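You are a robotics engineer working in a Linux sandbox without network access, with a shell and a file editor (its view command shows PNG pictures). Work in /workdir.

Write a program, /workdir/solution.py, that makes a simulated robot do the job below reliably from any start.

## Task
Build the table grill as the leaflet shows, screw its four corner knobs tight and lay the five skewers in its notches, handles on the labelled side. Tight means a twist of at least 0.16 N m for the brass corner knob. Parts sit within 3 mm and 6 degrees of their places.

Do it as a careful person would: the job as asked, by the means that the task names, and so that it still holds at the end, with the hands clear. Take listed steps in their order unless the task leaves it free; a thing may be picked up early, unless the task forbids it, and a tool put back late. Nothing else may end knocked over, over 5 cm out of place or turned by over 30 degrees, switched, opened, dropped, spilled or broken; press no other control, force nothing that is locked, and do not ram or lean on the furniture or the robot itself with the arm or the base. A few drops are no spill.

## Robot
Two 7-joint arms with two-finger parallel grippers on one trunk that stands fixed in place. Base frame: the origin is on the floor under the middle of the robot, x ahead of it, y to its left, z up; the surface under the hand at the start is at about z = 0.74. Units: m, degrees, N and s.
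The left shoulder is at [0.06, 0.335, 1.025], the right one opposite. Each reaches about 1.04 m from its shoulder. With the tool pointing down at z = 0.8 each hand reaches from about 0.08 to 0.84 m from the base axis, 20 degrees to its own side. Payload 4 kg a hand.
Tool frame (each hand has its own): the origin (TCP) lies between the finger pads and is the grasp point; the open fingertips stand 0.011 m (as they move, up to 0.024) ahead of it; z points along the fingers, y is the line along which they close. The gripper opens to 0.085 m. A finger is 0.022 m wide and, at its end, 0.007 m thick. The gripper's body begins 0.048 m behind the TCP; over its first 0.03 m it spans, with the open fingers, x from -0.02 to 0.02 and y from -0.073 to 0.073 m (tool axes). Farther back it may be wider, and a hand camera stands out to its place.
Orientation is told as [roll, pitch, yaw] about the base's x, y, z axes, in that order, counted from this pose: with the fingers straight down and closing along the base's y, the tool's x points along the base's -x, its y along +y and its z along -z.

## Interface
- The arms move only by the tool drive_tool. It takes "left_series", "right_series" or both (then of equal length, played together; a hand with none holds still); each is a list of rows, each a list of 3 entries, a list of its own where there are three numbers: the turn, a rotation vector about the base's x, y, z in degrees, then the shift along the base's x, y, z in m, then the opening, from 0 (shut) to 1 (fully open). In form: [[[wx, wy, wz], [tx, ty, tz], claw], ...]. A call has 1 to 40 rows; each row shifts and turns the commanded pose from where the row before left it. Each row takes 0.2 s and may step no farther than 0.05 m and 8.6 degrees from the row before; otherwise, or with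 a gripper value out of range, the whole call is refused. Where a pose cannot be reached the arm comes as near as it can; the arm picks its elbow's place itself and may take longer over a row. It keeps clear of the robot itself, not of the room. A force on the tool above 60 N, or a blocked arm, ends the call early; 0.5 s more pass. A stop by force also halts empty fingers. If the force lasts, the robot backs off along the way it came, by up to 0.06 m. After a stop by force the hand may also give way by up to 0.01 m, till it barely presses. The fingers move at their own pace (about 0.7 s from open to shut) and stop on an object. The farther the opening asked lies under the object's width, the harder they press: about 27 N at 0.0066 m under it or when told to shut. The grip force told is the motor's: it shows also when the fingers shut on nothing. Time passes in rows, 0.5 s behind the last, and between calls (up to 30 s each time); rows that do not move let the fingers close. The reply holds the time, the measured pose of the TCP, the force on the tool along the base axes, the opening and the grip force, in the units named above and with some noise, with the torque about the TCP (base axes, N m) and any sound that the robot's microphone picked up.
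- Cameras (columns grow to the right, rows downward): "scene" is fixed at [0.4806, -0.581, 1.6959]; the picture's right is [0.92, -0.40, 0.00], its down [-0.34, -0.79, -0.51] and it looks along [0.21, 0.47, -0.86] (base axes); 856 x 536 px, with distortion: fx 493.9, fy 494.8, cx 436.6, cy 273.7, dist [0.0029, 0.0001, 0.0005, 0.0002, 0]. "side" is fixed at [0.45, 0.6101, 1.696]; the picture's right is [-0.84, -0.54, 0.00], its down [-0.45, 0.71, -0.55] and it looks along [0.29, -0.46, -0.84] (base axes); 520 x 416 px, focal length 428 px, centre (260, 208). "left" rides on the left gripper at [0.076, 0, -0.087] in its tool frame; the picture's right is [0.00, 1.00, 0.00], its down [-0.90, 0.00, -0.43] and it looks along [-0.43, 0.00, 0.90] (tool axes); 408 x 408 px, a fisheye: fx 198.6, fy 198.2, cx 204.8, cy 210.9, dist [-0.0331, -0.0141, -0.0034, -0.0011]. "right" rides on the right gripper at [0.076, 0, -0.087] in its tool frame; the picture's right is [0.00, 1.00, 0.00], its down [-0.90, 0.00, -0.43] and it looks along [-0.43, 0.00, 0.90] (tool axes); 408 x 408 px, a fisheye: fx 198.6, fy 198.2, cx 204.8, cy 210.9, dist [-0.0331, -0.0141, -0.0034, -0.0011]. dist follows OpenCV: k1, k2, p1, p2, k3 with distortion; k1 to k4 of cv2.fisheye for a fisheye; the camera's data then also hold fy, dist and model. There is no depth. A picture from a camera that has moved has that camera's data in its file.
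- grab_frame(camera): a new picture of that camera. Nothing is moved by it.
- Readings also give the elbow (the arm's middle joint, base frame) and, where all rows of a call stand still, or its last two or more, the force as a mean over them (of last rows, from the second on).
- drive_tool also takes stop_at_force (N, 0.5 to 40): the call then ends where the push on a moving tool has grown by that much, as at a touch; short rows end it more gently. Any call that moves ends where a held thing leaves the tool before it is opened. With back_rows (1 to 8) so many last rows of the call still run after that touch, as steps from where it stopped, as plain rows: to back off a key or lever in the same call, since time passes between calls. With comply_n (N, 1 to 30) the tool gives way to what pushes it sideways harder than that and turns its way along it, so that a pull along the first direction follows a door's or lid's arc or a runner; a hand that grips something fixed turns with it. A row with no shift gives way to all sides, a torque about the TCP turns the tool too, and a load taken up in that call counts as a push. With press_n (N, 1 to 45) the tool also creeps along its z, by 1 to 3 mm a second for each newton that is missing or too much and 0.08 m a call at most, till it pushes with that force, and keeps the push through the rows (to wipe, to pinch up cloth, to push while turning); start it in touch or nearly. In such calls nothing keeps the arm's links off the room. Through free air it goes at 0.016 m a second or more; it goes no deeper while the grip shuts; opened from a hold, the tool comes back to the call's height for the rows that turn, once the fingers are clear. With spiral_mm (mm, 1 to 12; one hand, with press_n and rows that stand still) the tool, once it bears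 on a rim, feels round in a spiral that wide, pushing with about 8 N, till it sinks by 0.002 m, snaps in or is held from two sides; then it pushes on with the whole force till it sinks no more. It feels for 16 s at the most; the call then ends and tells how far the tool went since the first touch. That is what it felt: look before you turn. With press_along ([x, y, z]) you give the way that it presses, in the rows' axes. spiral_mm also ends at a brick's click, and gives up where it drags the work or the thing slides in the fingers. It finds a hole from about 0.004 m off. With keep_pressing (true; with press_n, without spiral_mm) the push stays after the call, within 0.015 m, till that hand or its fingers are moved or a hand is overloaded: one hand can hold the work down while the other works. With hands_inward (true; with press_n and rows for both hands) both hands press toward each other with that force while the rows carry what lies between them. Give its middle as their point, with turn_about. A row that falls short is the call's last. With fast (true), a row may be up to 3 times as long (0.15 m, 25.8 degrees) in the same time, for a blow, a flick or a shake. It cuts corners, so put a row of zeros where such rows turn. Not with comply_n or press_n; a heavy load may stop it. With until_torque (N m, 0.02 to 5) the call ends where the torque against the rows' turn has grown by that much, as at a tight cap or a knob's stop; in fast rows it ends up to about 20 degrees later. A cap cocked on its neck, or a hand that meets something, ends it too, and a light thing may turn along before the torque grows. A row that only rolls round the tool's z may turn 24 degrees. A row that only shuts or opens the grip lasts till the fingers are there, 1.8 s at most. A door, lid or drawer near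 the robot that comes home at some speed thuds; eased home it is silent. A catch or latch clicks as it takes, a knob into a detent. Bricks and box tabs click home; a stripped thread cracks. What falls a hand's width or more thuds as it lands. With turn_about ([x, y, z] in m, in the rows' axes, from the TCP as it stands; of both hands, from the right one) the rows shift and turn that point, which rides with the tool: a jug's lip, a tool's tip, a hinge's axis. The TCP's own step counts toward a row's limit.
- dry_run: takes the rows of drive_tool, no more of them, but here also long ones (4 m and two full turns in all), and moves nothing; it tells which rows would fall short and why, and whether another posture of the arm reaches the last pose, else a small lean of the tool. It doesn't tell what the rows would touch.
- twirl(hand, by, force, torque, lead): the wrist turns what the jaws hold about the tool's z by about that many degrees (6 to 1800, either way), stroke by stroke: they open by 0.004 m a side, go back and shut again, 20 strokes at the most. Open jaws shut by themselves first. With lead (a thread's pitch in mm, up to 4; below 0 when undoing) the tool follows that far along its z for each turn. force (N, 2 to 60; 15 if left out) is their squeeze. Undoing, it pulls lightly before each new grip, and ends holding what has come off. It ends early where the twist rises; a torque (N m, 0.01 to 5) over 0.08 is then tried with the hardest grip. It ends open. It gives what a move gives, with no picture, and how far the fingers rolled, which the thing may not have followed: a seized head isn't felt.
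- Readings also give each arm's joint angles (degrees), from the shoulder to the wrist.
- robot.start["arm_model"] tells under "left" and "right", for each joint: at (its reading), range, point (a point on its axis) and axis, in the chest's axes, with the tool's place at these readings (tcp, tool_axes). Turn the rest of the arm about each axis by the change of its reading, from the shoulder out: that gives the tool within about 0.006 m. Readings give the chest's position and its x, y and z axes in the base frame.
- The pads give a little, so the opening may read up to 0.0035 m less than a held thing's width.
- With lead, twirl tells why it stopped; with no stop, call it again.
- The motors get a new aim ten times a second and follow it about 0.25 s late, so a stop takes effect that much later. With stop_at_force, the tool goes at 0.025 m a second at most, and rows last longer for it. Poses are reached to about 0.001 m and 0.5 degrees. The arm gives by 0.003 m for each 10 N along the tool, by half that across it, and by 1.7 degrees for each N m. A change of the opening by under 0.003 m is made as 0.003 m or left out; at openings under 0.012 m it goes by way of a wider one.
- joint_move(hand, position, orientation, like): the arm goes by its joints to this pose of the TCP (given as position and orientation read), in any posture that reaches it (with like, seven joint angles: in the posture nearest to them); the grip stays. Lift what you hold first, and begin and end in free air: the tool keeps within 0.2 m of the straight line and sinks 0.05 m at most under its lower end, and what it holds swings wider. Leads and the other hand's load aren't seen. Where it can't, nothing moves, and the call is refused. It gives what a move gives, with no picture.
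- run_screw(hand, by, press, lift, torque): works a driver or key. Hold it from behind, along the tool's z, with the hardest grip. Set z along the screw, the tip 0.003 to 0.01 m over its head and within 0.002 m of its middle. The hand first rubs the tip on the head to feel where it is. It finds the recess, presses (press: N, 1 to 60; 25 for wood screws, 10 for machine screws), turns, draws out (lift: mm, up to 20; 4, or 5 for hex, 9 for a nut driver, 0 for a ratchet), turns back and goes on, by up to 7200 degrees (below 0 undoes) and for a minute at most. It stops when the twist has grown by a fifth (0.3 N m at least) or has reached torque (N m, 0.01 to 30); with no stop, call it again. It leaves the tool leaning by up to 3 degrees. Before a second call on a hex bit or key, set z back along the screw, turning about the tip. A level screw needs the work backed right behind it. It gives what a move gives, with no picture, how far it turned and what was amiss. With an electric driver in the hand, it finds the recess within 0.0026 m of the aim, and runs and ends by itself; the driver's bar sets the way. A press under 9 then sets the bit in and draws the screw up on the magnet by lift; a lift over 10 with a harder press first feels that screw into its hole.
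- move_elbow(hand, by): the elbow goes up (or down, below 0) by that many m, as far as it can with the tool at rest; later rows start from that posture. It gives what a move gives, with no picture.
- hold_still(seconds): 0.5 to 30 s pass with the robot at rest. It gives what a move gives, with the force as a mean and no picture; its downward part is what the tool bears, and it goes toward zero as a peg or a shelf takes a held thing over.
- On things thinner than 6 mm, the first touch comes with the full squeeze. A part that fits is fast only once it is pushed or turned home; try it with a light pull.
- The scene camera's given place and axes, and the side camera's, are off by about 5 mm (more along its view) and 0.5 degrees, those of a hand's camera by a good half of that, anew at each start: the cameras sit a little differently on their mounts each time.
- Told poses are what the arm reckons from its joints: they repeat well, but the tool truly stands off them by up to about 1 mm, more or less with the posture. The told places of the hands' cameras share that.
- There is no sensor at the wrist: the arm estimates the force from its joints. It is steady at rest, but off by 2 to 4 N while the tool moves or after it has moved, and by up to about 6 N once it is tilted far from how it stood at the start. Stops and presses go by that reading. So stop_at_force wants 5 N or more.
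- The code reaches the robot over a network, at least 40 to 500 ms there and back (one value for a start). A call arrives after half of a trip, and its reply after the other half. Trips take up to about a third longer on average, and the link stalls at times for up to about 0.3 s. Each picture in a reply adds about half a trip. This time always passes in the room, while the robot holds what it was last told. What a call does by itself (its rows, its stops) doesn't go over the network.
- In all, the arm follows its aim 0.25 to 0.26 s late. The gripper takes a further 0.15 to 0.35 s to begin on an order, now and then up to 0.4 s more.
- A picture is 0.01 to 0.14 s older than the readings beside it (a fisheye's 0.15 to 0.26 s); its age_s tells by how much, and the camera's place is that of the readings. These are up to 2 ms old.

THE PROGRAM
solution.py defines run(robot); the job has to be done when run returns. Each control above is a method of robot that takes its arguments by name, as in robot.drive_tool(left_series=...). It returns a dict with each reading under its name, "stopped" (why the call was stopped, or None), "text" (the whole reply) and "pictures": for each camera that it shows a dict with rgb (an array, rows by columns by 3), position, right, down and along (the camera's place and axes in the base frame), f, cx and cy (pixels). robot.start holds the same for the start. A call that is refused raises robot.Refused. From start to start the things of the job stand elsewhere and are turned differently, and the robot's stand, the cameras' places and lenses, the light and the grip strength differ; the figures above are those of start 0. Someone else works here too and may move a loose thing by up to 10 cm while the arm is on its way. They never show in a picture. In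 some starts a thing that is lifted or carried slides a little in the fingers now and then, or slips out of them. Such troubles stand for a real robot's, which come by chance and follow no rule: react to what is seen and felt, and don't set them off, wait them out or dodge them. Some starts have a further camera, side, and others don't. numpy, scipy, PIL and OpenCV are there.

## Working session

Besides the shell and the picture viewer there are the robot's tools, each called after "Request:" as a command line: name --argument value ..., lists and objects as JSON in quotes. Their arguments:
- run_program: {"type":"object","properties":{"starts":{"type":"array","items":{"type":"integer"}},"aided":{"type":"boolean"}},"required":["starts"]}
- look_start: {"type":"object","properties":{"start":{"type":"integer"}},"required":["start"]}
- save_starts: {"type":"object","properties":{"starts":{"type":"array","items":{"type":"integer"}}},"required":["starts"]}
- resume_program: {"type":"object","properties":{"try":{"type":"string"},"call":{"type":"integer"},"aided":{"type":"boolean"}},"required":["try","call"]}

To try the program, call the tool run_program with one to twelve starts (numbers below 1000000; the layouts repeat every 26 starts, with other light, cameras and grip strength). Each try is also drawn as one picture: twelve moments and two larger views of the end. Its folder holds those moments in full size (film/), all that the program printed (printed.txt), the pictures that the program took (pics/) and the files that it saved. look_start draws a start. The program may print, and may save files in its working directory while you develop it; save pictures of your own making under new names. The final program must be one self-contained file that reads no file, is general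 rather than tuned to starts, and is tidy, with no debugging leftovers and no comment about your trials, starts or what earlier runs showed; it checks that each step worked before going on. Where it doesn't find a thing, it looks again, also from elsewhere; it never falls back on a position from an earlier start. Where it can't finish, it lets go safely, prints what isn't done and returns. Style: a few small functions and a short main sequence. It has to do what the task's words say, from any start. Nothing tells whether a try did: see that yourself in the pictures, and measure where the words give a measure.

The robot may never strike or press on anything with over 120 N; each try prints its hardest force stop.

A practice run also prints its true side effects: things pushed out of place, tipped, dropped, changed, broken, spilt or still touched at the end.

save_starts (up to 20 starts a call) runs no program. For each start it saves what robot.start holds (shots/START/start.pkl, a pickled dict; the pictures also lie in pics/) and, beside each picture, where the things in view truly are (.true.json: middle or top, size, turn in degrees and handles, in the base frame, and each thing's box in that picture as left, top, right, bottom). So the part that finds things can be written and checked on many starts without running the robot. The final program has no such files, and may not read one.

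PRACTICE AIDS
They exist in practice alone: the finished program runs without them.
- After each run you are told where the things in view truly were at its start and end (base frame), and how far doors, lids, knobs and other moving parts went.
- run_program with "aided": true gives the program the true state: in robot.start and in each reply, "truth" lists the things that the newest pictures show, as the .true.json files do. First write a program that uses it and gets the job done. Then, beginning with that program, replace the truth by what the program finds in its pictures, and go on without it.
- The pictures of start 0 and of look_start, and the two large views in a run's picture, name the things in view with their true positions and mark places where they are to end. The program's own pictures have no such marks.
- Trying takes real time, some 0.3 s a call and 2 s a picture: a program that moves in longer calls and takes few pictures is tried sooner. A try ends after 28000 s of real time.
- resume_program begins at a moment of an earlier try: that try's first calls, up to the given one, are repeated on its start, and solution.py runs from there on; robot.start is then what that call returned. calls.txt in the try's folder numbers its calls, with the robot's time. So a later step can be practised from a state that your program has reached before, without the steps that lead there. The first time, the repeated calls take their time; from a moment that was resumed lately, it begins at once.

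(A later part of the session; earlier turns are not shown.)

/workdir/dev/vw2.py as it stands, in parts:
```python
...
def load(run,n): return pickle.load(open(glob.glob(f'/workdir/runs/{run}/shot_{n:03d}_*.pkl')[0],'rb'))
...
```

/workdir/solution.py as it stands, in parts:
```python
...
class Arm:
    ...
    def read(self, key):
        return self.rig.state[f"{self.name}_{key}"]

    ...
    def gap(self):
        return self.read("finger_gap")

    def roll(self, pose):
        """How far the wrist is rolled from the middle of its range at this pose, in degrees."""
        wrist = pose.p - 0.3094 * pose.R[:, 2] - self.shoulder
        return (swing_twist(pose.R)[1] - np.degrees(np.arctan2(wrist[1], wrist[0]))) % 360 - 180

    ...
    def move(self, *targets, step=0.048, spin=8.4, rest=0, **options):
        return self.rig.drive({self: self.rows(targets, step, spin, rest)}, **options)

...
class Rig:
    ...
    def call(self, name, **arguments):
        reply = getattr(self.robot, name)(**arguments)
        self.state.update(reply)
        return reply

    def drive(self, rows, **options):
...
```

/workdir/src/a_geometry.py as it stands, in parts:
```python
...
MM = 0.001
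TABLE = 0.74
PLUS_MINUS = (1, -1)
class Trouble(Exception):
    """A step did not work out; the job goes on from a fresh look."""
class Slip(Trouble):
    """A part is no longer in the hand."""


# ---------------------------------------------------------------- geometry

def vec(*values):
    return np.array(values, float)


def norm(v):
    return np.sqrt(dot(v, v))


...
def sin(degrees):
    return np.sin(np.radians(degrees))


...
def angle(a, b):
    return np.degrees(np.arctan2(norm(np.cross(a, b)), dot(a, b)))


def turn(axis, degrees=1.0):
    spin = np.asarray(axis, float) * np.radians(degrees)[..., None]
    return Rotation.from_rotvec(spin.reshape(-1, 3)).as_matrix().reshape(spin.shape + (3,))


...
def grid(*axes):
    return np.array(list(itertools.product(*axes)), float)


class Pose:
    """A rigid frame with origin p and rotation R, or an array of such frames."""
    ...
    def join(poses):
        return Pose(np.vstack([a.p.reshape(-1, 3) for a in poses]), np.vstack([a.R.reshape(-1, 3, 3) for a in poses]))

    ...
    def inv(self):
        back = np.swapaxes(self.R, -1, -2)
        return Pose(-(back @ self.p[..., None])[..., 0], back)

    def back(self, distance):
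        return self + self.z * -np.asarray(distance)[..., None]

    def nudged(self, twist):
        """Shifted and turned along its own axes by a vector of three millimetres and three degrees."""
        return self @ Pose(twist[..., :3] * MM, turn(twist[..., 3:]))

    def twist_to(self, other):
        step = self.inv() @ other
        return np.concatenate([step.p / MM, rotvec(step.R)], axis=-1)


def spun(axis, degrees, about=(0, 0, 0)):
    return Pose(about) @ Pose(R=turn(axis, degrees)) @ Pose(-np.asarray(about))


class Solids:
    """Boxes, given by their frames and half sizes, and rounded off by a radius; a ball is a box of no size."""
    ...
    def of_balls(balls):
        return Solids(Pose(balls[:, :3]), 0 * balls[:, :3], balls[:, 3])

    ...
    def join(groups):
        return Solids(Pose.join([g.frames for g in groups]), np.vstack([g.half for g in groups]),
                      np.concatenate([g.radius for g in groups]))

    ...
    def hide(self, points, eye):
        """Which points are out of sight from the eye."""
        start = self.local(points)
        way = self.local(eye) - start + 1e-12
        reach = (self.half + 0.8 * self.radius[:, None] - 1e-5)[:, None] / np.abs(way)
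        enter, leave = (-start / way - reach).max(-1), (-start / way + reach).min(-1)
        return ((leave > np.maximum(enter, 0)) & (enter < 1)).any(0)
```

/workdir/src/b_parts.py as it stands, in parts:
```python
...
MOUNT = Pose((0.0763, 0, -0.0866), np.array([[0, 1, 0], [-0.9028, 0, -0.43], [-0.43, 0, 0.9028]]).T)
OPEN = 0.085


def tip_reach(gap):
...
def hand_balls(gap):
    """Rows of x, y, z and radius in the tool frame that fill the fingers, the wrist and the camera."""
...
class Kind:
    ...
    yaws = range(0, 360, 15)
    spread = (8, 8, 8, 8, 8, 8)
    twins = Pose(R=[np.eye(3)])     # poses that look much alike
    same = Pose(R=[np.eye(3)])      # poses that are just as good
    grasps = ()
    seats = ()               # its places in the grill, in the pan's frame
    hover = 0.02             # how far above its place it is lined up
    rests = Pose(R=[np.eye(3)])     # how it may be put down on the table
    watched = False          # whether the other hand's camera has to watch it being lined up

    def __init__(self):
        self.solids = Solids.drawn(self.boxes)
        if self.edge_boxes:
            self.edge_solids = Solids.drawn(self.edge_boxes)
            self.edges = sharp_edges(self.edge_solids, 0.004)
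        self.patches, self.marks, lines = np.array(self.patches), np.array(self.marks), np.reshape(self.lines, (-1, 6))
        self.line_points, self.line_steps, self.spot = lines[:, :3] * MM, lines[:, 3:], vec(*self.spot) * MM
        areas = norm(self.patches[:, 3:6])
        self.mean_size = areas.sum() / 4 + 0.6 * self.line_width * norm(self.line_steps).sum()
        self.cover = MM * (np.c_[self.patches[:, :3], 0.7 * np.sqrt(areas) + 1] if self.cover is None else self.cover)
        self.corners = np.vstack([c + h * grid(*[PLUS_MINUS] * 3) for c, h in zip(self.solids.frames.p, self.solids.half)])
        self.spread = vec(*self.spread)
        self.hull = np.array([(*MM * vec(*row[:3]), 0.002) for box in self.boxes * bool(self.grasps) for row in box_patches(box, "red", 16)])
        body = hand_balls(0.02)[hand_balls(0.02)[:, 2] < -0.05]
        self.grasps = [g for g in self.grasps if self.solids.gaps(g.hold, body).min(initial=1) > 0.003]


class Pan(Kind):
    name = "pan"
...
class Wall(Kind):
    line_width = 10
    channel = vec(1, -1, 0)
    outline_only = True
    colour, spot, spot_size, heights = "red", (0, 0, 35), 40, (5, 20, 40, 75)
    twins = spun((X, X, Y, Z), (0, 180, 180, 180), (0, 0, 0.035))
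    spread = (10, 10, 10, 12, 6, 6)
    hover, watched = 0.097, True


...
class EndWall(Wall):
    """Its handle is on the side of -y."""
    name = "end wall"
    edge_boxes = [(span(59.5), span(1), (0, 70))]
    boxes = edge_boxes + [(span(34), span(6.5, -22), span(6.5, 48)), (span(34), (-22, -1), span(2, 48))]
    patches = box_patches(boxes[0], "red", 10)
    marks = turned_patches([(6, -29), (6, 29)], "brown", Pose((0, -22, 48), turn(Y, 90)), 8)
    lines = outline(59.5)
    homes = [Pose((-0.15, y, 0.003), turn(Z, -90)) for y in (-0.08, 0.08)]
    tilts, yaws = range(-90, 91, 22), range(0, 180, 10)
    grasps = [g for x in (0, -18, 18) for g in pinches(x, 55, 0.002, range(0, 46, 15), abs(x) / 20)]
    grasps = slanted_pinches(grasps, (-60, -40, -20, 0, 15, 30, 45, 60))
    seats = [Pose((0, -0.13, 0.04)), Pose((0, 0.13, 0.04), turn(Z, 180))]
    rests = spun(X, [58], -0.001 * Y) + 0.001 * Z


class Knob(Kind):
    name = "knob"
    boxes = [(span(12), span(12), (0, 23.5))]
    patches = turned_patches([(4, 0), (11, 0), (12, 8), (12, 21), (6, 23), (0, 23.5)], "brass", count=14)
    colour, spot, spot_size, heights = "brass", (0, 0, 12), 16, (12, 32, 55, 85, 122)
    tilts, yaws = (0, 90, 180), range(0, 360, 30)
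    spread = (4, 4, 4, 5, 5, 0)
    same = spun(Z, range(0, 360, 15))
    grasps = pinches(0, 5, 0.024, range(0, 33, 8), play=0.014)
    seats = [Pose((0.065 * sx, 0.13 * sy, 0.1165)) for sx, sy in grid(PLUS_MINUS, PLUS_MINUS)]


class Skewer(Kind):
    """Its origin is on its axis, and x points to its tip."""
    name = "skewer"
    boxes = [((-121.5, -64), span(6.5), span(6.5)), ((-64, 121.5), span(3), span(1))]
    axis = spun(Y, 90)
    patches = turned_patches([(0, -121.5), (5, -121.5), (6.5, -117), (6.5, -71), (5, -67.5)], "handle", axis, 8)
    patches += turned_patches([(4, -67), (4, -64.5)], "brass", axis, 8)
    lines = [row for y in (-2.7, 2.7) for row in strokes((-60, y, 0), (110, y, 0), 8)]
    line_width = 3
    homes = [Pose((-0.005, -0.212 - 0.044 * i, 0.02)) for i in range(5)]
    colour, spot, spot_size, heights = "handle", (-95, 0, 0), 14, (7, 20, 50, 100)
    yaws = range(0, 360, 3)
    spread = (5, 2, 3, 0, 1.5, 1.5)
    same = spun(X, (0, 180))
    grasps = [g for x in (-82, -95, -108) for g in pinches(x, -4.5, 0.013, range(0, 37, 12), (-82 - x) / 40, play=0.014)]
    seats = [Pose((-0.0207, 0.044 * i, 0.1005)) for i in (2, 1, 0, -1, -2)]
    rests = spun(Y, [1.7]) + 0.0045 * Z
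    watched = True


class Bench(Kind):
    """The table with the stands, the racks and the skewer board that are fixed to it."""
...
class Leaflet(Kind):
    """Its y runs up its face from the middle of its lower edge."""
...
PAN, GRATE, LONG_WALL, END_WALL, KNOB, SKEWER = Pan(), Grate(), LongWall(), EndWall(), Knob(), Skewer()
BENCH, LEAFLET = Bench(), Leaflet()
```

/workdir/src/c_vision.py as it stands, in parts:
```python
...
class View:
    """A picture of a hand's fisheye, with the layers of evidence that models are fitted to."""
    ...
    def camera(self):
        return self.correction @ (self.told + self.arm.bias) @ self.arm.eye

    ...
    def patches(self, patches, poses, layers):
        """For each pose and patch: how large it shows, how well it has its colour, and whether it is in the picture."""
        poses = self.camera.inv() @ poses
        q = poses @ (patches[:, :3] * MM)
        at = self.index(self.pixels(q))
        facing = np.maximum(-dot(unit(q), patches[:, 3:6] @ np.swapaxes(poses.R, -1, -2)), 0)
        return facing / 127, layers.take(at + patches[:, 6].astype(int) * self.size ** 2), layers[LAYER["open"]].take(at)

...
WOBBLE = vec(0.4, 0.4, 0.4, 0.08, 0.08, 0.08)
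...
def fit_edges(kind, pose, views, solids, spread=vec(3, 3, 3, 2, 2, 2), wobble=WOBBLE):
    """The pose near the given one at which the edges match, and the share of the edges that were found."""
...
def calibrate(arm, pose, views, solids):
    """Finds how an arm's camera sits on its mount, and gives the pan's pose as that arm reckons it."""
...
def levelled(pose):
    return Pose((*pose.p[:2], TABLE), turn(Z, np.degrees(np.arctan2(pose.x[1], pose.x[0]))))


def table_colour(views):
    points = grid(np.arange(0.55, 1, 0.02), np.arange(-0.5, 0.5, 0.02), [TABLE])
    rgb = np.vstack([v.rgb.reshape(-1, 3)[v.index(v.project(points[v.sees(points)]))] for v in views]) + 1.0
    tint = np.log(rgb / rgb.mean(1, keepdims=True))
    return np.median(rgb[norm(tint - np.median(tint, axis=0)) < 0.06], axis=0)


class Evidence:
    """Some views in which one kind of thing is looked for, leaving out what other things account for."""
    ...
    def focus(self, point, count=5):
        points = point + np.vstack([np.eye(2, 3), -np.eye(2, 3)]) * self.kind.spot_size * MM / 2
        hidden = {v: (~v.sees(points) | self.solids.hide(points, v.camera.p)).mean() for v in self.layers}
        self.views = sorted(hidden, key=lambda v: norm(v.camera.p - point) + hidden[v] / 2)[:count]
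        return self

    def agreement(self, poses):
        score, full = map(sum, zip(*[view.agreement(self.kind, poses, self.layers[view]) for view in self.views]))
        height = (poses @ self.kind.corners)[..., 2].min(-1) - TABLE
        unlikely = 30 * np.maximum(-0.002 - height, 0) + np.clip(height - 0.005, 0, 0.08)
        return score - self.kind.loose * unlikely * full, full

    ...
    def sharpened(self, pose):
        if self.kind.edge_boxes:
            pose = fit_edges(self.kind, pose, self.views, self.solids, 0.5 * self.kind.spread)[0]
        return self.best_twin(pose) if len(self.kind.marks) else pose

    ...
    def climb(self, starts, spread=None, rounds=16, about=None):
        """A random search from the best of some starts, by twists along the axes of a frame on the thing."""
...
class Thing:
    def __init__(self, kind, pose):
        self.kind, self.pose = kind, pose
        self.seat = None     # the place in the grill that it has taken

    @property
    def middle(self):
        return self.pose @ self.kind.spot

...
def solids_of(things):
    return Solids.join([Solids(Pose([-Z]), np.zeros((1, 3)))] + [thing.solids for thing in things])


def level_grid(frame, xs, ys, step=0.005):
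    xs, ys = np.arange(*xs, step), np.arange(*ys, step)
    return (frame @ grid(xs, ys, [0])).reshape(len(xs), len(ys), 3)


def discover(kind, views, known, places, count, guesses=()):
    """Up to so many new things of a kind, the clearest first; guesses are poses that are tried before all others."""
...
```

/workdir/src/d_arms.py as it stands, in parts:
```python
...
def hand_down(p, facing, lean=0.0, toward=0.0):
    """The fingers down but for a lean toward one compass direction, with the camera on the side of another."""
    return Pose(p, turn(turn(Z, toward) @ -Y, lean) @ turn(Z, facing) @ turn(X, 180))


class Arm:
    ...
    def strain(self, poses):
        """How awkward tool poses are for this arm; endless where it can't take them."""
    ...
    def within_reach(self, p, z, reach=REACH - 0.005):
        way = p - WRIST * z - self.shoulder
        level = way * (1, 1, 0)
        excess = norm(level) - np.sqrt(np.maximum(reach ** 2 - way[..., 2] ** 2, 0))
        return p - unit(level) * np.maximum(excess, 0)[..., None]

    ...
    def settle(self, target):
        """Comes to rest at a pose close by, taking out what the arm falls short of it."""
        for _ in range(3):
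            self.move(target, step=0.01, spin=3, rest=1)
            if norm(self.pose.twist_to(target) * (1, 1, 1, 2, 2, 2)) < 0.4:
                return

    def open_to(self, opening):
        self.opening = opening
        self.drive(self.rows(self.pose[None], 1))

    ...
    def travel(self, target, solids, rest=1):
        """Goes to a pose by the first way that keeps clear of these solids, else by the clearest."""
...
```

```bash
cd /workdir; python3 - <<'E'
s=open('src/b_parts.py').read()
s=s.replace("(-60, -40, -20, 0, 15, 30, 45, 60)","(-60, -45, -30, -15, 0, 20, 40, 60)")
s=s.replace('''.min(initial=1) > 0.003]
''','''.min(initial=1) > 0.003]
        if self.grasps:
            self.picks, self.holds = (Pose.join([g[i] for g in self.grasps]) for i in (0, 1))
''')
s=s.replace("same = spun(Z, range(0, 360, 15))","same = spun(Z, range(0, 360, 20))").replace("spread = (4, 4, 4, 5, 5, 0)","spread = (4, 4, 4, 0, 0, 0)")
s=s.replace("tilts, yaws = (0, 90, 180), range(0, 360, 30)","yaws = (0,)")
s=s.replace("for sx, sy in grid(PLUS_MINUS, PLUS_MINUS)]\n\n\nclass Skewer","for sx, sy in grid(PLUS_MINUS, PLUS_MINUS)]\n    hover = 0.015\n\n\nclass Skewer")
open('src/b_parts.py','w').write(s)
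s=open('src/c_vision.py').read()
s=s.replace("unlikely = 30 * np.maximum(-0.002 - height, 0) + np.clip(height - 0.005, 0, 0.08)","unlikely = 30 * np.maximum(-height, 0) + 8 * np.clip(height, 0, 0.003) + np.clip(height, 0, 0.08)")
open('src/c_vision.py','w').write(s)
E
cat > src/e_shop.py <<'E'


# ---------------------------------------------------------------- keeping track of the table

def all_vantages():
    """Tool poses from which the camera sees the origin, the directions it then looks in, and what each costs."""
    rows = grid((0.18, 0.23, 0.29), range(0, 360, 30), (35, 52, 70), range(0, 360, 30), range(4))
    distance, bearing, dip, spin, aim = rows.T
    sight = turn(Z, bearing) @ turn(Y, 90 + dip)
    offsets = turn([(-14, 0, 0), (-14, 28, 0), (-14, -28, 0), (-35, 0, 0)])[aim.astype(int)]
    tools = Pose(-distance[:, None] * sight[..., 2], sight @ turn(Z, spin) @ offsets) @ MOUNT.inv()
    return tools, sight[..., 2], 8 * distance + 0.25 * (aim > 0) + (angle(tools.z, -Z) / 65) ** 4


VANTAGES, SIGHTS, VANTAGE_COSTS = all_vantages()
# Camera places and facings for the left hand; the right one mirrors them.
SURVEYS = (((0.56, 0.52, 30), (0.80, 0.46, 10), (0.78, 0.20, -15), (0.54, 0.16, -30), (0.52, 0.36, -100)),
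           ((0.50, 0.62, -40), (0.72, 0.60, -90), (0.82, 0.32, 70), (0.68, 0.30, 120), (0.62, 0.02, 60), (0.50, 0.22, 20)))
PAN_VIEWS = ((-120, 35, -40), (-70, 40, -20), (-20, 50, -20), (30, 35, -10), (80, 40, -20))


class Shop:
    """The robot and what it knows of the things on the table."""

    def __init__(self, robot):
        state = dict(robot.start)
        self.arms = [Arm(robot, state, name) for name in ("left", "right")]
        self.things, self.pan, self.bench = [], None, None
        self.random = np.random.default_rng(1)

    def other(self, arm):
        return self.arms[arm is self.arms[0]]

    def besides(self, *things):
        return [thing for thing in self.things if thing not in things]

    def obstacles(self, arm):
        return Solids.join([solids_of(self.besides(arm.load)), Solids.of_balls(self.other(arm).body + (0, 0, 0, 0.02))])

    def go(self, arm, target):
        arm.travel(target, self.obstacles(arm))

    def park(self, arm):
        if norm(arm.pose.p - arm.home.p) > 0.02:
            self.go(arm, arm.home)

    def look(self, arm):
        picture = arm.call("grab_frame", camera=arm.name)["pictures"][arm.name]
        keep_picture(self, arm, picture)  #dev
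        return View(picture, arm, self.other(arm).body)

    def look_from(self, arm, tool):
        self.go(arm, Pose(arm.within_reach(tool.p, tool.z), tool.R))
        return self.look(arm)

    def vantage(self, arm, points, taste, subject=None):
        """The best free pose for the camera to see these points from; taste is a cost for each line of sight."""
        tools, now = VANTAGES + points.mean(0), arm.pose
        cost = VANTAGE_COSTS + arm.strain(tools) + taste + norm(tools.p - now.p) + angle(tools.z, now.z) / 150
        cost += np.abs(arm.roll(tools) - arm.roll(now)) / 200 + 0.2 * self.random.random(len(cost))
        obstacles, best = self.obstacles(arm), (np.inf, None)
        screens = Solids.join([solids_of(self.besides(subject)), Solids.of_balls(self.other(arm).body)])
        for i in np.argsort(cost)[:600]:
            if cost[i] >= best[0]:
                break
            if obstacles.gaps(tools[i], arm.balls).min(initial=1) > 0.03:
                best = min(best, (cost[i] + 4 * screens.hide(points, (tools[i] @ MOUNT).p).mean(), i))
        if best[1] is None:
            raise Trouble(f"no place for the {arm.name} camera")
        return tools[best[1]]

    def views_of(self, arm, points, count=2, subject=None):
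        """Pictures of some points from directions that differ well."""
        views = []
        for _ in range(count):
            taste = sum(3 * np.exp(-(angle(SIGHTS, points.mean(0) - view.camera.p) / 45) ** 2) for view in views)
            views.append(self.look_from(arm, self.vantage(arm, points, taste, subject)))
        return views

    def survey(self, stations):
        views = []
        for arm in self.arms:
            self.park(self.other(arm))
            arm.opening = 0
            for x, y, facing in stations:
                tool = hand_down(0 * X, arm.side * facing, 25, arm.side * np.clip(facing, -40, 40))
                views.append(self.look_from(arm, tool + (vec(x, arm.side * y, 1.06) - (tool @ MOUNT).p)))
            if arm.white is None:
                arm.white = table_colour([view for view in views if view.arm is arm])
        return views

    def pan_views(self, arm):
        self.park(self.other(arm))
        views = []
        for facing, lean, toward in PAN_VIEWS:
            tool = hand_down(0 * X, arm.side * facing, lean, arm.side * toward)
            tool += self.pan.pose.p + 0.05 * Z - tool @ MOUNT @ vec(0, -0.035, 0.248)
            views.append(self.look_from(arm, tool + Z * max(TABLE + 0.175 - tool.p[2], 0)))
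        return views

    def get_bearings(self):
        """Finds the pan, the cameras' seats on their mounts, the fixed things and the parts."""
        views = []
        for stations in SURVEYS:
            views += self.survey(stations)
            self.things = discover(PAN, views, [], level_grid(Pose(TABLE * Z), (0.45, 1), (-0.4, 0.4)), 1)
            if self.things:
                break
        else:
            raise Trouble("the pan is not to be seen")
        self.pan, poses = self.things[0], {}
        for arm in self.arms[::-1]:
            views += self.pan_views(arm)
            poses[arm] = calibrate(arm, self.pan.pose, [view for view in views if view.arm is arm], solids_of([]))
        self.pan.pose = levelled(Pose(*(np.mean([getattr(p, part) for p in poses.values()], axis=0) for part in "pR")))
        for arm, pose in poses.items():
            arm.bias = self.pan.pose.p - pose.p
        self.find_furniture(views)
        self.find_parts(views)
        if any(self.missing(kind) for kind in PARTS):
            self.find_parts(views + self.survey(SURVEYS[1]))

    def find_furniture(self, views):
        starts = Pose(self.pan.pose.p + grid(np.arange(-0.12, 0.13, 0.012), np.arange(-0.12, 0.13, 0.012), [0]))
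        self.bench = Thing(BENCH, Evidence(BENCH, views, self.things).climb(starts))
        places = self.bench.pose @ grid(np.arange(0.13, 0.3, 0.015), np.arange(-0.2, 0.21, 0.015), [0])
        starts = Pose.join([Pose(places, turn(Z, yaw)) @ LEAFLET.upright for yaw in (-8, 0, 8)])
        leaflet = Evidence(LEAFLET, views, self.things).focus(places.mean(0) + 0.1 * Z, 8).climb(starts)
        self.things += [self.bench, Thing(LEAFLET, leaflet)]

    def missing(self, kind):
        return len(kind.seats) - sum(thing.kind is kind for thing in self.things)

    def find_parts(self, views, places=None):
        for kind in PARTS:
            if self.missing(kind):
                homes = [self.bench.pose @ home for home in kind.homes if places is None]
                area = level_grid(self.bench.pose, (-0.24, 0.4), (-0.61, 0.61)) if places is None else places
                found = discover(kind, views, self.things, area, self.missing(kind), homes)
                self.things += found
                for thing in found: judge(self, thing, 'found')  #dev

    def search_around(self, point):
        """Looks for missing parts near a point, and then all over the table."""
        arm = self.arms[int(point[1] < 0)]
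        self.park(self.other(arm))
        arm.opening, centre = 0, vec(*point[:2], TABLE)
        views = self.views_of(arm, centre + grid((-0.04, 0.04), (-0.04, 0.04), [0.05]), 3)
        self.find_parts(views, level_grid(Pose(centre), (-0.15, 0.15), (-0.15, 0.15), 0.004))
        for stations in SURVEYS:
            if any(self.missing(kind) for kind in PARTS):
                views += self.survey(stations)
                self.find_parts(views)

    def refine(self, thing, views, scale=0.5):
        """Fits a thing to fresh views; if it is not there any more, it is looked for and the step begins anew."""
        evidence = Evidence(thing.kind, views, self.besides(thing)).focus(thing.middle)
        pose = evidence.climb(thing.pose[None], scale * thing.kind.spread)
        shares = [Evidence(thing.kind, views[-1:], self.besides(thing)).share(pose), evidence.share(pose)]
        if min(shares[0] + 0.2, shares[1]) < thing.kind.least_share:
            note(0, 'gone', thing.kind.name, np.array(shares))  #dev
            raise Gone(thing)
        thing.pose = evidence.sharpened(pose)
        judge(self, thing, 'refined %.2f %.2f' % tuple(shares))  #dev

    def inspect(self, arm, thing):
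        self.park(self.other(arm))
        return self.views_of(arm, thing.pose @ thing.kind.landmarks, 2, thing)

    def register(self, views):
        """Follows the pan, and sets each view right by where it shows the pan."""
        others = solids_of(self.besides(self.pan))
        pose, share = fit_edges(PAN, self.pan.pose, views, others, vec(1.5, 1.5, 0.1, 0.02, 0.02, 0.6))
        step = levelled(pose) @ self.pan.pose.inv()
        for thing in self.things:
            if thing is self.pan or thing.seat is not None:
                thing.pose = step @ thing.pose
        for view in views:
            seen, _ = fit_edges(PAN, self.pan.pose, [view], others, vec(0.4, 0.4, 0.4, 0.05, 0.05, 0.1), 0 * WOBBLE)
            view.correction = self.pan.pose @ seen.inv()
        judge(self, self.pan, 'pan %.2f' % share, 2)  #dev

    def see_load(self, arm, views, scale=1.0):
        """Finds how the part sits in the fingers."""
        thing, hold = arm.load, arm.grasp.hold
        pose, kind = arm.pose @ hold.inv(), arm.load.kind
        evidence = Evidence(kind, views, [t for t in self.besides(thing) if t.kind.colour == kind.colour])
        pose = evidence.climb(pose[None], scale * kind.slide, about=hold)
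        if kind.edge_boxes:
            pose = fit_edges(kind, pose, views, solids_of(self.besides(thing)), scale * vec(2, 2, 2, 1.5, 1.5, 1.5), 0.2 * WOBBLE)[0]
        thing.pose, arm.grasp = pose, arm.grasp._replace(hold=pose.inv() @ arm.pose)
        note(1, 'slid', hold.twist_to(arm.grasp.hold), '%.2f' % evidence.share(pose))  #dev
        judge(self, thing, 'held')  #dev
E
cat > src/f_plan.py <<'E'


# ---------------------------------------------------------------- planning

Plan = collections.namedtuple("Plan", "cost thing arm grasp start end final")


def efforts(shop, arm, thing, pose, picking, allowed=True, lift=0.03):
    """For each grasp, the least effort of taking a thing from a pose or bringing it there, and the like pose that has it."""
    kind, solids = thing.kind, solids_of(shop.besides(thing))
    poses = pose @ kind.same
    tools = poses[:, None] @ (kind.picks if picking else kind.holds)
    cost = np.where(allowed, np.maximum(arm.strain(tools), arm.strain(tools + lift * Z)), np.inf)
    for i, g in np.argwhere(np.isfinite(cost)):
        grasp = kind.grasps[g]
        gaps = solids.gaps(tools[i, g], hand_balls(grasp.opening if picking else grasp.width + RELEASE))
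        cost[i, g] += 4 * np.exp(-gaps / 0.003).sum() + grasp.cost / 2 if gaps.min(initial=1) > 0 else np.inf
    return cost.min(0), poses[cost.argmin(0)]


def fewest(costs, count=12):
    return np.isfinite(costs) & (costs <= np.sort(costs)[:count].max())


def cheapest(thing, arm, taking, bringing, final):
    total = taking[0] + bringing[0]
    g = total.argmin()
    return Plan(total[g], thing, arm, thing.kind.grasps[g], taking[1][g], bringing[1][g], final)


def free_rests(shop, thing, count):
    """Poses in which a thing could be put down on the table, well clear of the others and mostly near the middle."""
    kind, found = thing.kind, []
    solids = Solids.join([solids_of(shop.besides(thing, shop.bench)), shop.bench.solids[1:]])
    for _ in range(40 * count):
        place = vec(shop.random.uniform(-0.22, 0.15), np.clip(shop.random.normal(0, 0.25), -0.52, 0.52), 0)
        pose = Pose(place, turn(Z, shop.random.uniform(0, 360))) @ kind.rests[shop.random.integers(len(kind.rests))]
        if (pose @ kind.corners)[:, 0].min() > -0.215 and solids.gaps(shop.bench.pose @ pose, kind.hull).min(initial=1) > 0.015:
            found.append(shop.bench.pose @ pose)
            if len(found) == count:
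                break
    return found


def plan_move(shop, things, goal):
    """The easiest move of one of these things to a goal, or else to a place from which it can be taken there."""
    kind = things[0].kind
    bring = {arm: efforts(shop, arm, things[0], goal, False, lift=kind.hover) for arm in shop.arms}
    take = {(thing, arm): efforts(shop, arm, thing, thing.pose, True) for thing in things for arm in shop.arms}
    plans = [cheapest(thing, arm, taking, bring[arm], True) for (thing, arm), taking in take.items()]
    best = min(plans, key=lambda plan: plan.cost + plan.thing.failures)
    if best.cost > 7:
        thing = min(take, key=lambda key: take[key][0].min() + key[0].failures)[0]
        for rest in free_rests(shop, thing, 160 // len(kind.same)):
            onward = min((efforts(shop, arm, thing, rest, True, fewest(bring[arm][0]))[0] + bring[arm][0]).min() for arm in shop.arms)
            for arm in shop.arms if onward + 2 < best.cost else ():
                plan = cheapest(thing, arm, take[thing, arm], efforts(shop, arm, thing, rest, False, fewest(take[thing, arm][0])), False)
                best = min(best, plan._replace(cost=plan.cost + onward + 2), key=lambda plan: plan.cost)
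    if not np.isfinite(best.cost):
        raise Trouble(f"no way to move the {kind.name}")
    note(0, 'plan', kind.name, best.arm.name, '%.1f' % best.cost, best.final, (best.thing.middle * 1000).round(), 'lean %.0f slant %.0f' % (angle(best.grasp.hold.z, -Z), angle(best.grasp.pick.z, best.grasp.hold.z)))  #dev
    return best
E
cat > src/g_skills.py <<'E'


# ---------------------------------------------------------------- handling the parts

def pick(shop, plan, views):
    arm, thing, grasp = plan.arm, plan.thing, plan.grasp
    shop.park(shop.other(arm))
    thing.pose, arm.opening = plan.start, grasp.opening
    shop.go(arm, (thing.pose @ grasp.pick).back(0.055))
    shop.refine(thing, views + [shop.look(arm)], 0.2)
    tool = thing.pose @ grasp.pick
    arm.settle(tool.back(0.035))
    arm.move(tool, step=0.005, stop_at_force=6)
    short = tool.inv() @ arm.pose
    if norm(short.p) > 0.004:
        raise Trouble(f"the fingers met something on the way to the {thing.kind.name}")
    arm.open_to(0)
    note(1, 'gap', arm.gap, 'short', short.p * 1000)  #dev
    if not 0.4 * grasp.width < arm.gap < max(grasp.width + 0.004, grasp.opening - 0.012):
        raise Trouble(f"the fingers missed the {thing.kind.name}")
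    arm.load, arm.grasp = thing, grasp._replace(hold=grasp.hold @ short)
    arm.move(arm.pose + 0.03 * Z, step=0.005)


def let_go(arm):
    arm.load.pose = arm.pose @ arm.grasp.hold.inv()
    arm.load = None
    arm.open_to(arm.grasp.width + RELEASE)
    arm.move(arm.pose.back(0.04), step=0.015)


def lower(arm, pose, force=6):
    """Lowers the load to a pose or until it bears on something; tells how far above the pose it is then."""
    tool = pose @ arm.grasp.hold
    arm.move(tool + -0.0015 * Z, step=0.005, stop_at_force=force)
    return arm.pose.p[2] - tool.p[2]


def put_down(shop, arm, pose):
    shop.go(arm, pose @ arm.grasp.hold + 0.025 * Z)
    lower(arm, pose)
    let_go(arm)


def shake_down(arm, start, end, size):
    """Lowers the load a little while it sways and twists by up to so many millimetres, to find a narrow gap."""
    reach = norm(arm.load.kind.corners[:, :2]).max() / MM
    t = np.linspace(0, 1, 25)
    sway = size * np.minimum(1, 6 * (1 - t))[:, None] * np.c_[0.7 * sin(720 * t), sin(1440 * t), 0 * t, 0 * t, 0 * t, 0 * t]
    sway[:, 5] = np.degrees(size * sin(1080 * t) / reach) * 0.7
    path = Pose(start.p + t[:, None] * (end.p - start.p), start.R).nudged(sway) @ arm.grasp.hold
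    arm.drive(arm.rows(Pose.join([arm.pose, path]), 1))


class Fitting:
    """Brings a held part into its seat, guided by the cameras."""

    def __init__(self, shop, arm, goal):
        self.shop, self.arm, self.kind = shop, arm, arm.load.kind
        self.seat, self.cameras = shop.pan.pose.inv() @ goal, [arm]

    def above(self, height, aside=0 * X):
        return self.shop.pan.pose @ (self.seat + height * Z + aside)

    def arrive(self, aside=0 * X):
        shop, arm = self.shop, self.arm
        pose = self.above(self.kind.hover, aside)
        shop.go(arm, pose @ arm.grasp.hold)
        if self.kind.watched:
            watcher, arm.load.pose = shop.other(arm), pose
            watcher.opening = 0
            points = np.vstack([self.above(h * self.kind.hover) @ self.kind.landmarks for h in (1, 0.7)])
            shop.go(watcher, shop.vantage(watcher, points, 4 * (1 - np.abs(SIGHTS @ pose.y)), arm.load))
            self.cameras.append(watcher)

    def observe(self, scale):
        self.arm.load.pose = self.arm.pose @ self.arm.grasp.hold.inv()
        views = [self.shop.look(camera) for camera in self.cameras]
        self.shop.register(views)
        self.shop.see_load(self.arm, views, scale)
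        return self.arm.load.pose

    def line_up(self, height, within, aside=0 * X, scale=0.4):
        self.arm.settle(self.above(height, aside) @ self.arm.grasp.hold)
        for _ in range(3):
            pose = self.observe(scale)
            target = self.above(height, aside)
            off = norm(pose @ self.kind.corners - target @ self.kind.corners).max()
            note(1, 'line up', height, target.twist_to(pose))  #dev
            self.arm.settle(target @ self.arm.grasp.hold)
            if off < within:
                return

    def grate(self):
        inward = -0.012 * np.sign(self.seat.p[1]) * Y
        self.arrive(inward)
        for size in (0, 1.0, 1.8):
            self.line_up(self.kind.hover, 0.002, inward, 1)
            self.arm.settle(self.above(0.009) @ self.arm.grasp.hold)
            if size:
                shake_down(self.arm, self.above(0.007), self.above(0.003), size)
            if lower(self.arm, self.above(0)) < 0.002:
                return True
        return False

    def wall(self):
        self.arrive()
        self.line_up(self.kind.hover, 0.003, scale=1)
        for size in (0.4, 0.9, 1.5):
            self.line_up(0.075, 0.001)
            shake_down(self.arm, self.above(0.0715), self.above(0.066), size)
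            pose = self.observe(0.4)
            feet = (self.above(0).inv() @ pose @ (self.kind.corners[:8] * (1, 1, 0)))[:, 2]
            note(1, 'feet', feet[[0, -1]] * 1000, self.above(0.066).twist_to(pose), self.arm.read('force'))  #dev
            if feet.max() < 0.0685:
                self.arm.move(self.above(0.06) @ self.arm.grasp.hold, step=0.002)
                return lower(self.arm, self.above(0), 8) < 0.003
        return False

    def knob(self):
        self.arrive()
        self.line_up(self.kind.hover, 0.002, scale=1)
        height = lower(self.arm, self.above(0))
        note(1, 'knob height', height)  #dev
        if height > 0.0025:
            self.arm.drive(self.arm.rows(self.arm.pose[None], 2), press_n=10, spiral_mm=4, press_along=[0, 0, -1])
            height = self.arm.pose.p[2] - (self.above(0) @ self.arm.grasp.hold).p[2]
            note(1, 'knob height', height)  #dev
        return height < 0.0025

    def skewer(self):
        self.arrive()
        self.line_up(self.kind.hover, 0.002, scale=1)
        lower(self.arm, self.above(0.002))
        return True


FITTINGS = {GRATE: Fitting.grate, LONG_WALL: Fitting.wall, END_WALL: Fitting.wall, KNOB: Fitting.knob, SKEWER: Fitting.skewer}


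def misfit(shop, thing, seat):
    """By how many times its tolerance a thing is off a seat."""
    twists = (shop.pan.pose @ seat).twist_to(thing.pose @ thing.kind.same)
    return np.maximum(norm(twists[:, :3]) / 2.3, norm(twists[:, 3:] * thing.kind.turn_matters) / 4.5).min()


def confirm(shop, arm, thing, seat):
    views = [shop.look(shop.other(arm))] if thing.kind.watched else []
    views += shop.inspect(arm, thing)
    shop.register(views)
    shop.refine(thing, views, 0.3)
    note(0, 'misfit', thing.kind.name, '%.2f' % misfit(shop, thing, seat))  #dev
    if misfit(shop, thing, seat) < 1:
        thing.seat = seat


def carry(shop, kind, seat):
    """Makes one move toward having a part in this seat."""
    loose = [thing for thing in shop.things if thing.kind is kind and thing.seat is None]
    if not loose:
        return shop.search_around(shop.pan.pose.p)
    plan = plan_move(shop, loose, shop.pan.pose @ seat)
    thing = plan.thing
    thing.failures += 1
    plan.arm.opening = 0
    views = shop.inspect(plan.arm, thing)
    shop.refine(thing, views)
    plan = plan_move(shop, [thing], shop.pan.pose @ seat)
    pick(shop, plan, views)
    if not plan.final:
        thing.failures -= 2
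        return put_down(shop, plan.arm, plan.end)
    if not FITTINGS[kind](Fitting(shop, plan.arm, plan.end)):
        raise Trouble(f"the {kind.name} did not go in")
    let_go(plan.arm)
    confirm(shop, plan.arm, thing, seat)


def tighten(shop, knob):
    """Screws down a knob that sits on its stud; tells whether it came tight."""
    options = [(arm, efforts(shop, arm, knob, shop.pan.pose @ knob.seat, True)) for arm in shop.arms]
    plan = min((cheapest(knob, arm, effort, effort, True) for arm, effort in options), key=lambda plan: plan.cost)
    arm, tool = plan.arm, plan.start @ plan.grasp.hold
    shop.park(shop.other(arm))
    arm.opening = plan.grasp.opening
    shop.go(arm, tool.back(0.035))
    arm.settle(tool.back(0.03))
    arm.move(tool, step=0.005, stop_at_force=6)
    for _ in range(4):
        reply = arm.call("twirl", hand=arm.name, by=1440, force=15, torque=0.22, lead=1.0)
        note(0, 'twirl', reply['stopped'], '|', reply['text'][-400:].replace('\n', ' '), arm.pose.p - tool.p)  #dev
        if reply["stopped"]:
            break
    arm.open_to(plan.grasp.opening)
    arm.move(arm.pose.back(0.04), step=0.015)
    return True


def free_hands(shop, trouble):
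    """After a trouble: puts down what is held, backs off, and looks for what has gone astray."""
    lost = trouble.args[0] if isinstance(trouble, Gone) else None
    for arm in shop.arms:
        if arm.load is not None and isinstance(trouble, Slip):
            lost, arm.load = arm.load, None
        if arm.load is not None:
            thing = arm.load
            arm.move(arm.pose + thing.kind.hover * Z, step=0.01)
            index = [i for i, g in enumerate(thing.kind.grasps) if g.pick is arm.grasp.pick]
            allowed = np.isin(np.arange(len(thing.kind.grasps)), index)
            options = [efforts(shop, arm, thing, rest, False, allowed) for rest in free_rests(shop, thing, 30)]
            put_down(shop, arm, min(options, key=lambda option: option[0].min())[1][index[0]])
        elif shop.obstacles(arm).gaps(arm.pose, arm.balls).min(initial=1) < 0.02:
            arm.open_to(max(arm.opening, arm.gap + RELEASE * (arm.gap > 0.001)))
            arm.move(arm.pose.back(0.04), step=0.015)
    if lost is not None:
        shop.things.remove(lost)
        shop.search_around(lost.middle)


def install(shop, kind, seat):
    trouble = None
    for _ in range(10):
        try:
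            if trouble is not None:
                trouble, past = None, trouble
                free_hands(shop, past)
            carry(shop, kind, seat)
        except Trouble as error:
            trouble = error
            print(f"{shop.arms[0].state['time']:.0f} s: {error}")
        for thing in shop.things:
            if thing.seat is seat:
                return thing
    return None


def run(robot):
    shop = Shop(robot)
    start_notes(shop)  #dev
    shop.get_bearings()
    for kind in PARTS:
        for seat in kind.seats:
            thing = install(shop, kind, seat)
            if thing is None:
                print(f"Not done: the {kind.name} and all that comes after it.")
                return
            if kind is KNOB:
                if SKIP_TWIRL: continue  #dev
                tighten(shop, thing)
    for arm in shop.arms:
        shop.park(arm)
E
python3 - <<'E'
s=open('/workdir/src/b_parts.py').read()
s=s.replace("BENCH, LEAFLET = Bench(), Leaflet()\n","BENCH, LEAFLET = Bench(), Leaflet()\nPARTS = (GRATE, LONG_WALL, END_WALL, KNOB, SKEWER)\n")
s=s.replace("OPEN = 0.085\n","OPEN = 0.085\nRELEASE = 0.012\n")
s=s.replace('''    watched = False ''','''    slide = (3, 0.5, 3, 0.5, 3, 0.5)   # how far off it may sit in the fingers, in the tool's axes
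    turn_matters = (1, 1, 1)
    watched = False ''')
s=s.replace("        self.spread = vec(*self.spread)\n","""        self.spread, self.slide = vec(*self.spread), vec(*self.slide)
        self.landmarks = self.patches[np.linspace(0, len(self.patches) - 1, 12).astype(int), :3] * MM + MM * Z
""")
s=s.replace("    hover = 0.015\n","    hover, slide, turn_matters = 0.015, (2, 0.3, 0.3, 0, 0, 0), (1, 1, 0)\n")
s=s.replace("    watched = True\n","    watched, slide, turn_matters = True, (2, 0.3, 1, 0, 2, 0.5), (0, 1, 1)\n")
s=s.replace("    hover, watched = 0.097, True\n","    hover, watched, slide = 0.097, True, (4, 0.3, 4, 0.3, 4, 0.3)\n")
open('/workdir/src/b_parts.py','w').write(s)
s=open('/workdir/src/a_geometry.py').read()
s=s.replace('''no longer in the hand."""
''','''no longer in the hand."""


class Gone(Trouble):
    """A thing is not where it was last seen."""

    def __str__(self):
        return f"the {self.args[0].kind.name} is not where it was"
''')
open('/workdir/src/a_geometry.py','w').write(s)
s=open('/workdir/src/c_vision.py').read()
s=s.replace("that it has taken\n","that it has taken\n        self.failures = 0\n")
s=s.replace('''        if self.kind.edge_boxes:
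            pose = fit''','''        if self.kind.edge_boxes and self.kind is not PAN:
            pose = fit''')
open('/workdir/src/c_vision.py','w').write(s)
E
cat > dev/notes.py <<'E'


import pickle, time
np.set_printoptions(precision=1, suppress=True, linewidth=200)
DEV = dict(n=0, shop=None, log=None)
def start_notes(shop):
    DEV['shop'] = shop; DEV['log'] = open('log.txt', 'w')
def note(level, *a):
    if DEV['shop'] is None: return
    line = '%4.0f c%3.0f p%d ' % (DEV['shop'].arms[0].state['time'], time.process_time(), DEV['n']) + '  ' * level + ' '.join(map(str, a))
    print(line, file=DEV['log'], flush=True)
_print = print
def print(*a, **k):
    if 'file' not in k: note(0, '!!', *a)
    _print(*a, **k)
def keep_picture(shop, arm, picture):
    DEV['n'] += 1
    st = {k: v for k, v in arm.state.items() if k not in ('pictures', 'arm_model')}
    pic = dict(picture); pic['rgb'] = cv2.imencode('.png', picture['rgb'])[1]
    d = dict(arm=arm.name, pic=pic, state=st, others=shop.other(arm).body,
             arms={a.name: (a.eye.p, a.eye.R, a.bias, a.white) for a in shop.arms},
             things=[(t.kind.name, np.array(t.pose.p), np.array(t.pose.R), t.seat is not None, t is arm.load) for t in shop.things])
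    pickle.dump(d, open('p%03d.pkl' % DEV['n'], 'wb'))
    DEV.setdefault('truth', []).insert(0, st.get('truth') or [])
TRUE = {'pan': ('pan', (0, 0, 0.061), 90), 'grate': ('grate', (0, 0, 0.014), 90), 'long wall': ('notched', (0, 0, 0.035), 0),
        'end wall': ('end wall', (0, -0.014, 0.035), 0), 'knob': ('knob', (0, 0, 0.01175), None), 'skewer': ('skewer', (0, 0, 0), 90)}
def judge(shop, thing, tag, level=1):
    key, centre, dyaw = TRUE[thing.kind.name]; c = thing.pose @ vec(*centre); text = ''
    lists = DEV.get('truth', [])[:40 if tag == 'found' else 2]
    near = [t for l in lists for t in l if key in t['name']]
    if near:
        t = min(near, key=lambda t: round(norm(t['centre'] - c), 2 + (tag == 'found')) if tag == 'found' else norm(t['centre'] - c) > 0.02)
        if norm(t['centre'] - c) > 0.02: t = min(near, key=lambda t: norm(t['centre'] - c))
        yaw = np.degrees(np.arctan2(thing.pose.x[1], thing.pose.x[0]))
        text = 'err %s yaw %.1f tilt %.1f/%.1f' % ((c - t['centre']) * 1000, 0 if dyaw is None else (yaw - t['yaw'] - dyaw + 90) % 180 - 90, angle(thing.pose.z, Z), t['tilt'])
    note(level, tag, thing.kind.name, (c * 1000).round(), text)
E
cat > build.sh <<'E'
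#!/bin/bash
# ./build.sh dev [flags]  |  ./build.sh final
cd /workdir
if [ "$1" = final ]; then cat src/[a-z]_*.py | grep -v '#dev$' > solution.py
else (cat src/[a-z]_*.py dev/notes.py; echo "SKIP_TWIRL=False"; shift; for a in "$@"; do echo "$a"; done) > solution.py; fi
python3 -c "import ast;ast.parse(open('solution.py').read())"; python3 -m pyflakes solution.py 2>/dev/null | head
E
chmod +x build.sh; ./build.sh dev SKIP_TWIRL=True; time python3 -c "import solution"; python3 - <<'E'
import json
print(json.load(open('/workdir/shots/2/pics/000_scene.true.json'))['things'][:2])
E
```

```text
[{'name': 'notched grill wall', 'centre': [0.67, 0.145, 0.778], 'size': [0.249, 0.002, 0.07], 'yaw': 0.0, 'tilt': 0, 'foot_top_z': [0.743, 0.813], 'box': [345, 175, 443, 214]}, {'name': 'grill end wall', 'centre': [0.541, 0.015, 0.778], 'size': [0.119, 0.03, 0.07], 'yaw': -90.0, 'tilt': 1, 'foot_top_z': [0.743, 0.813], 'box': [332, 221, 354, 264]}]
real	0m0.619s
user	0m0.668s
sys	0m0.066s
```

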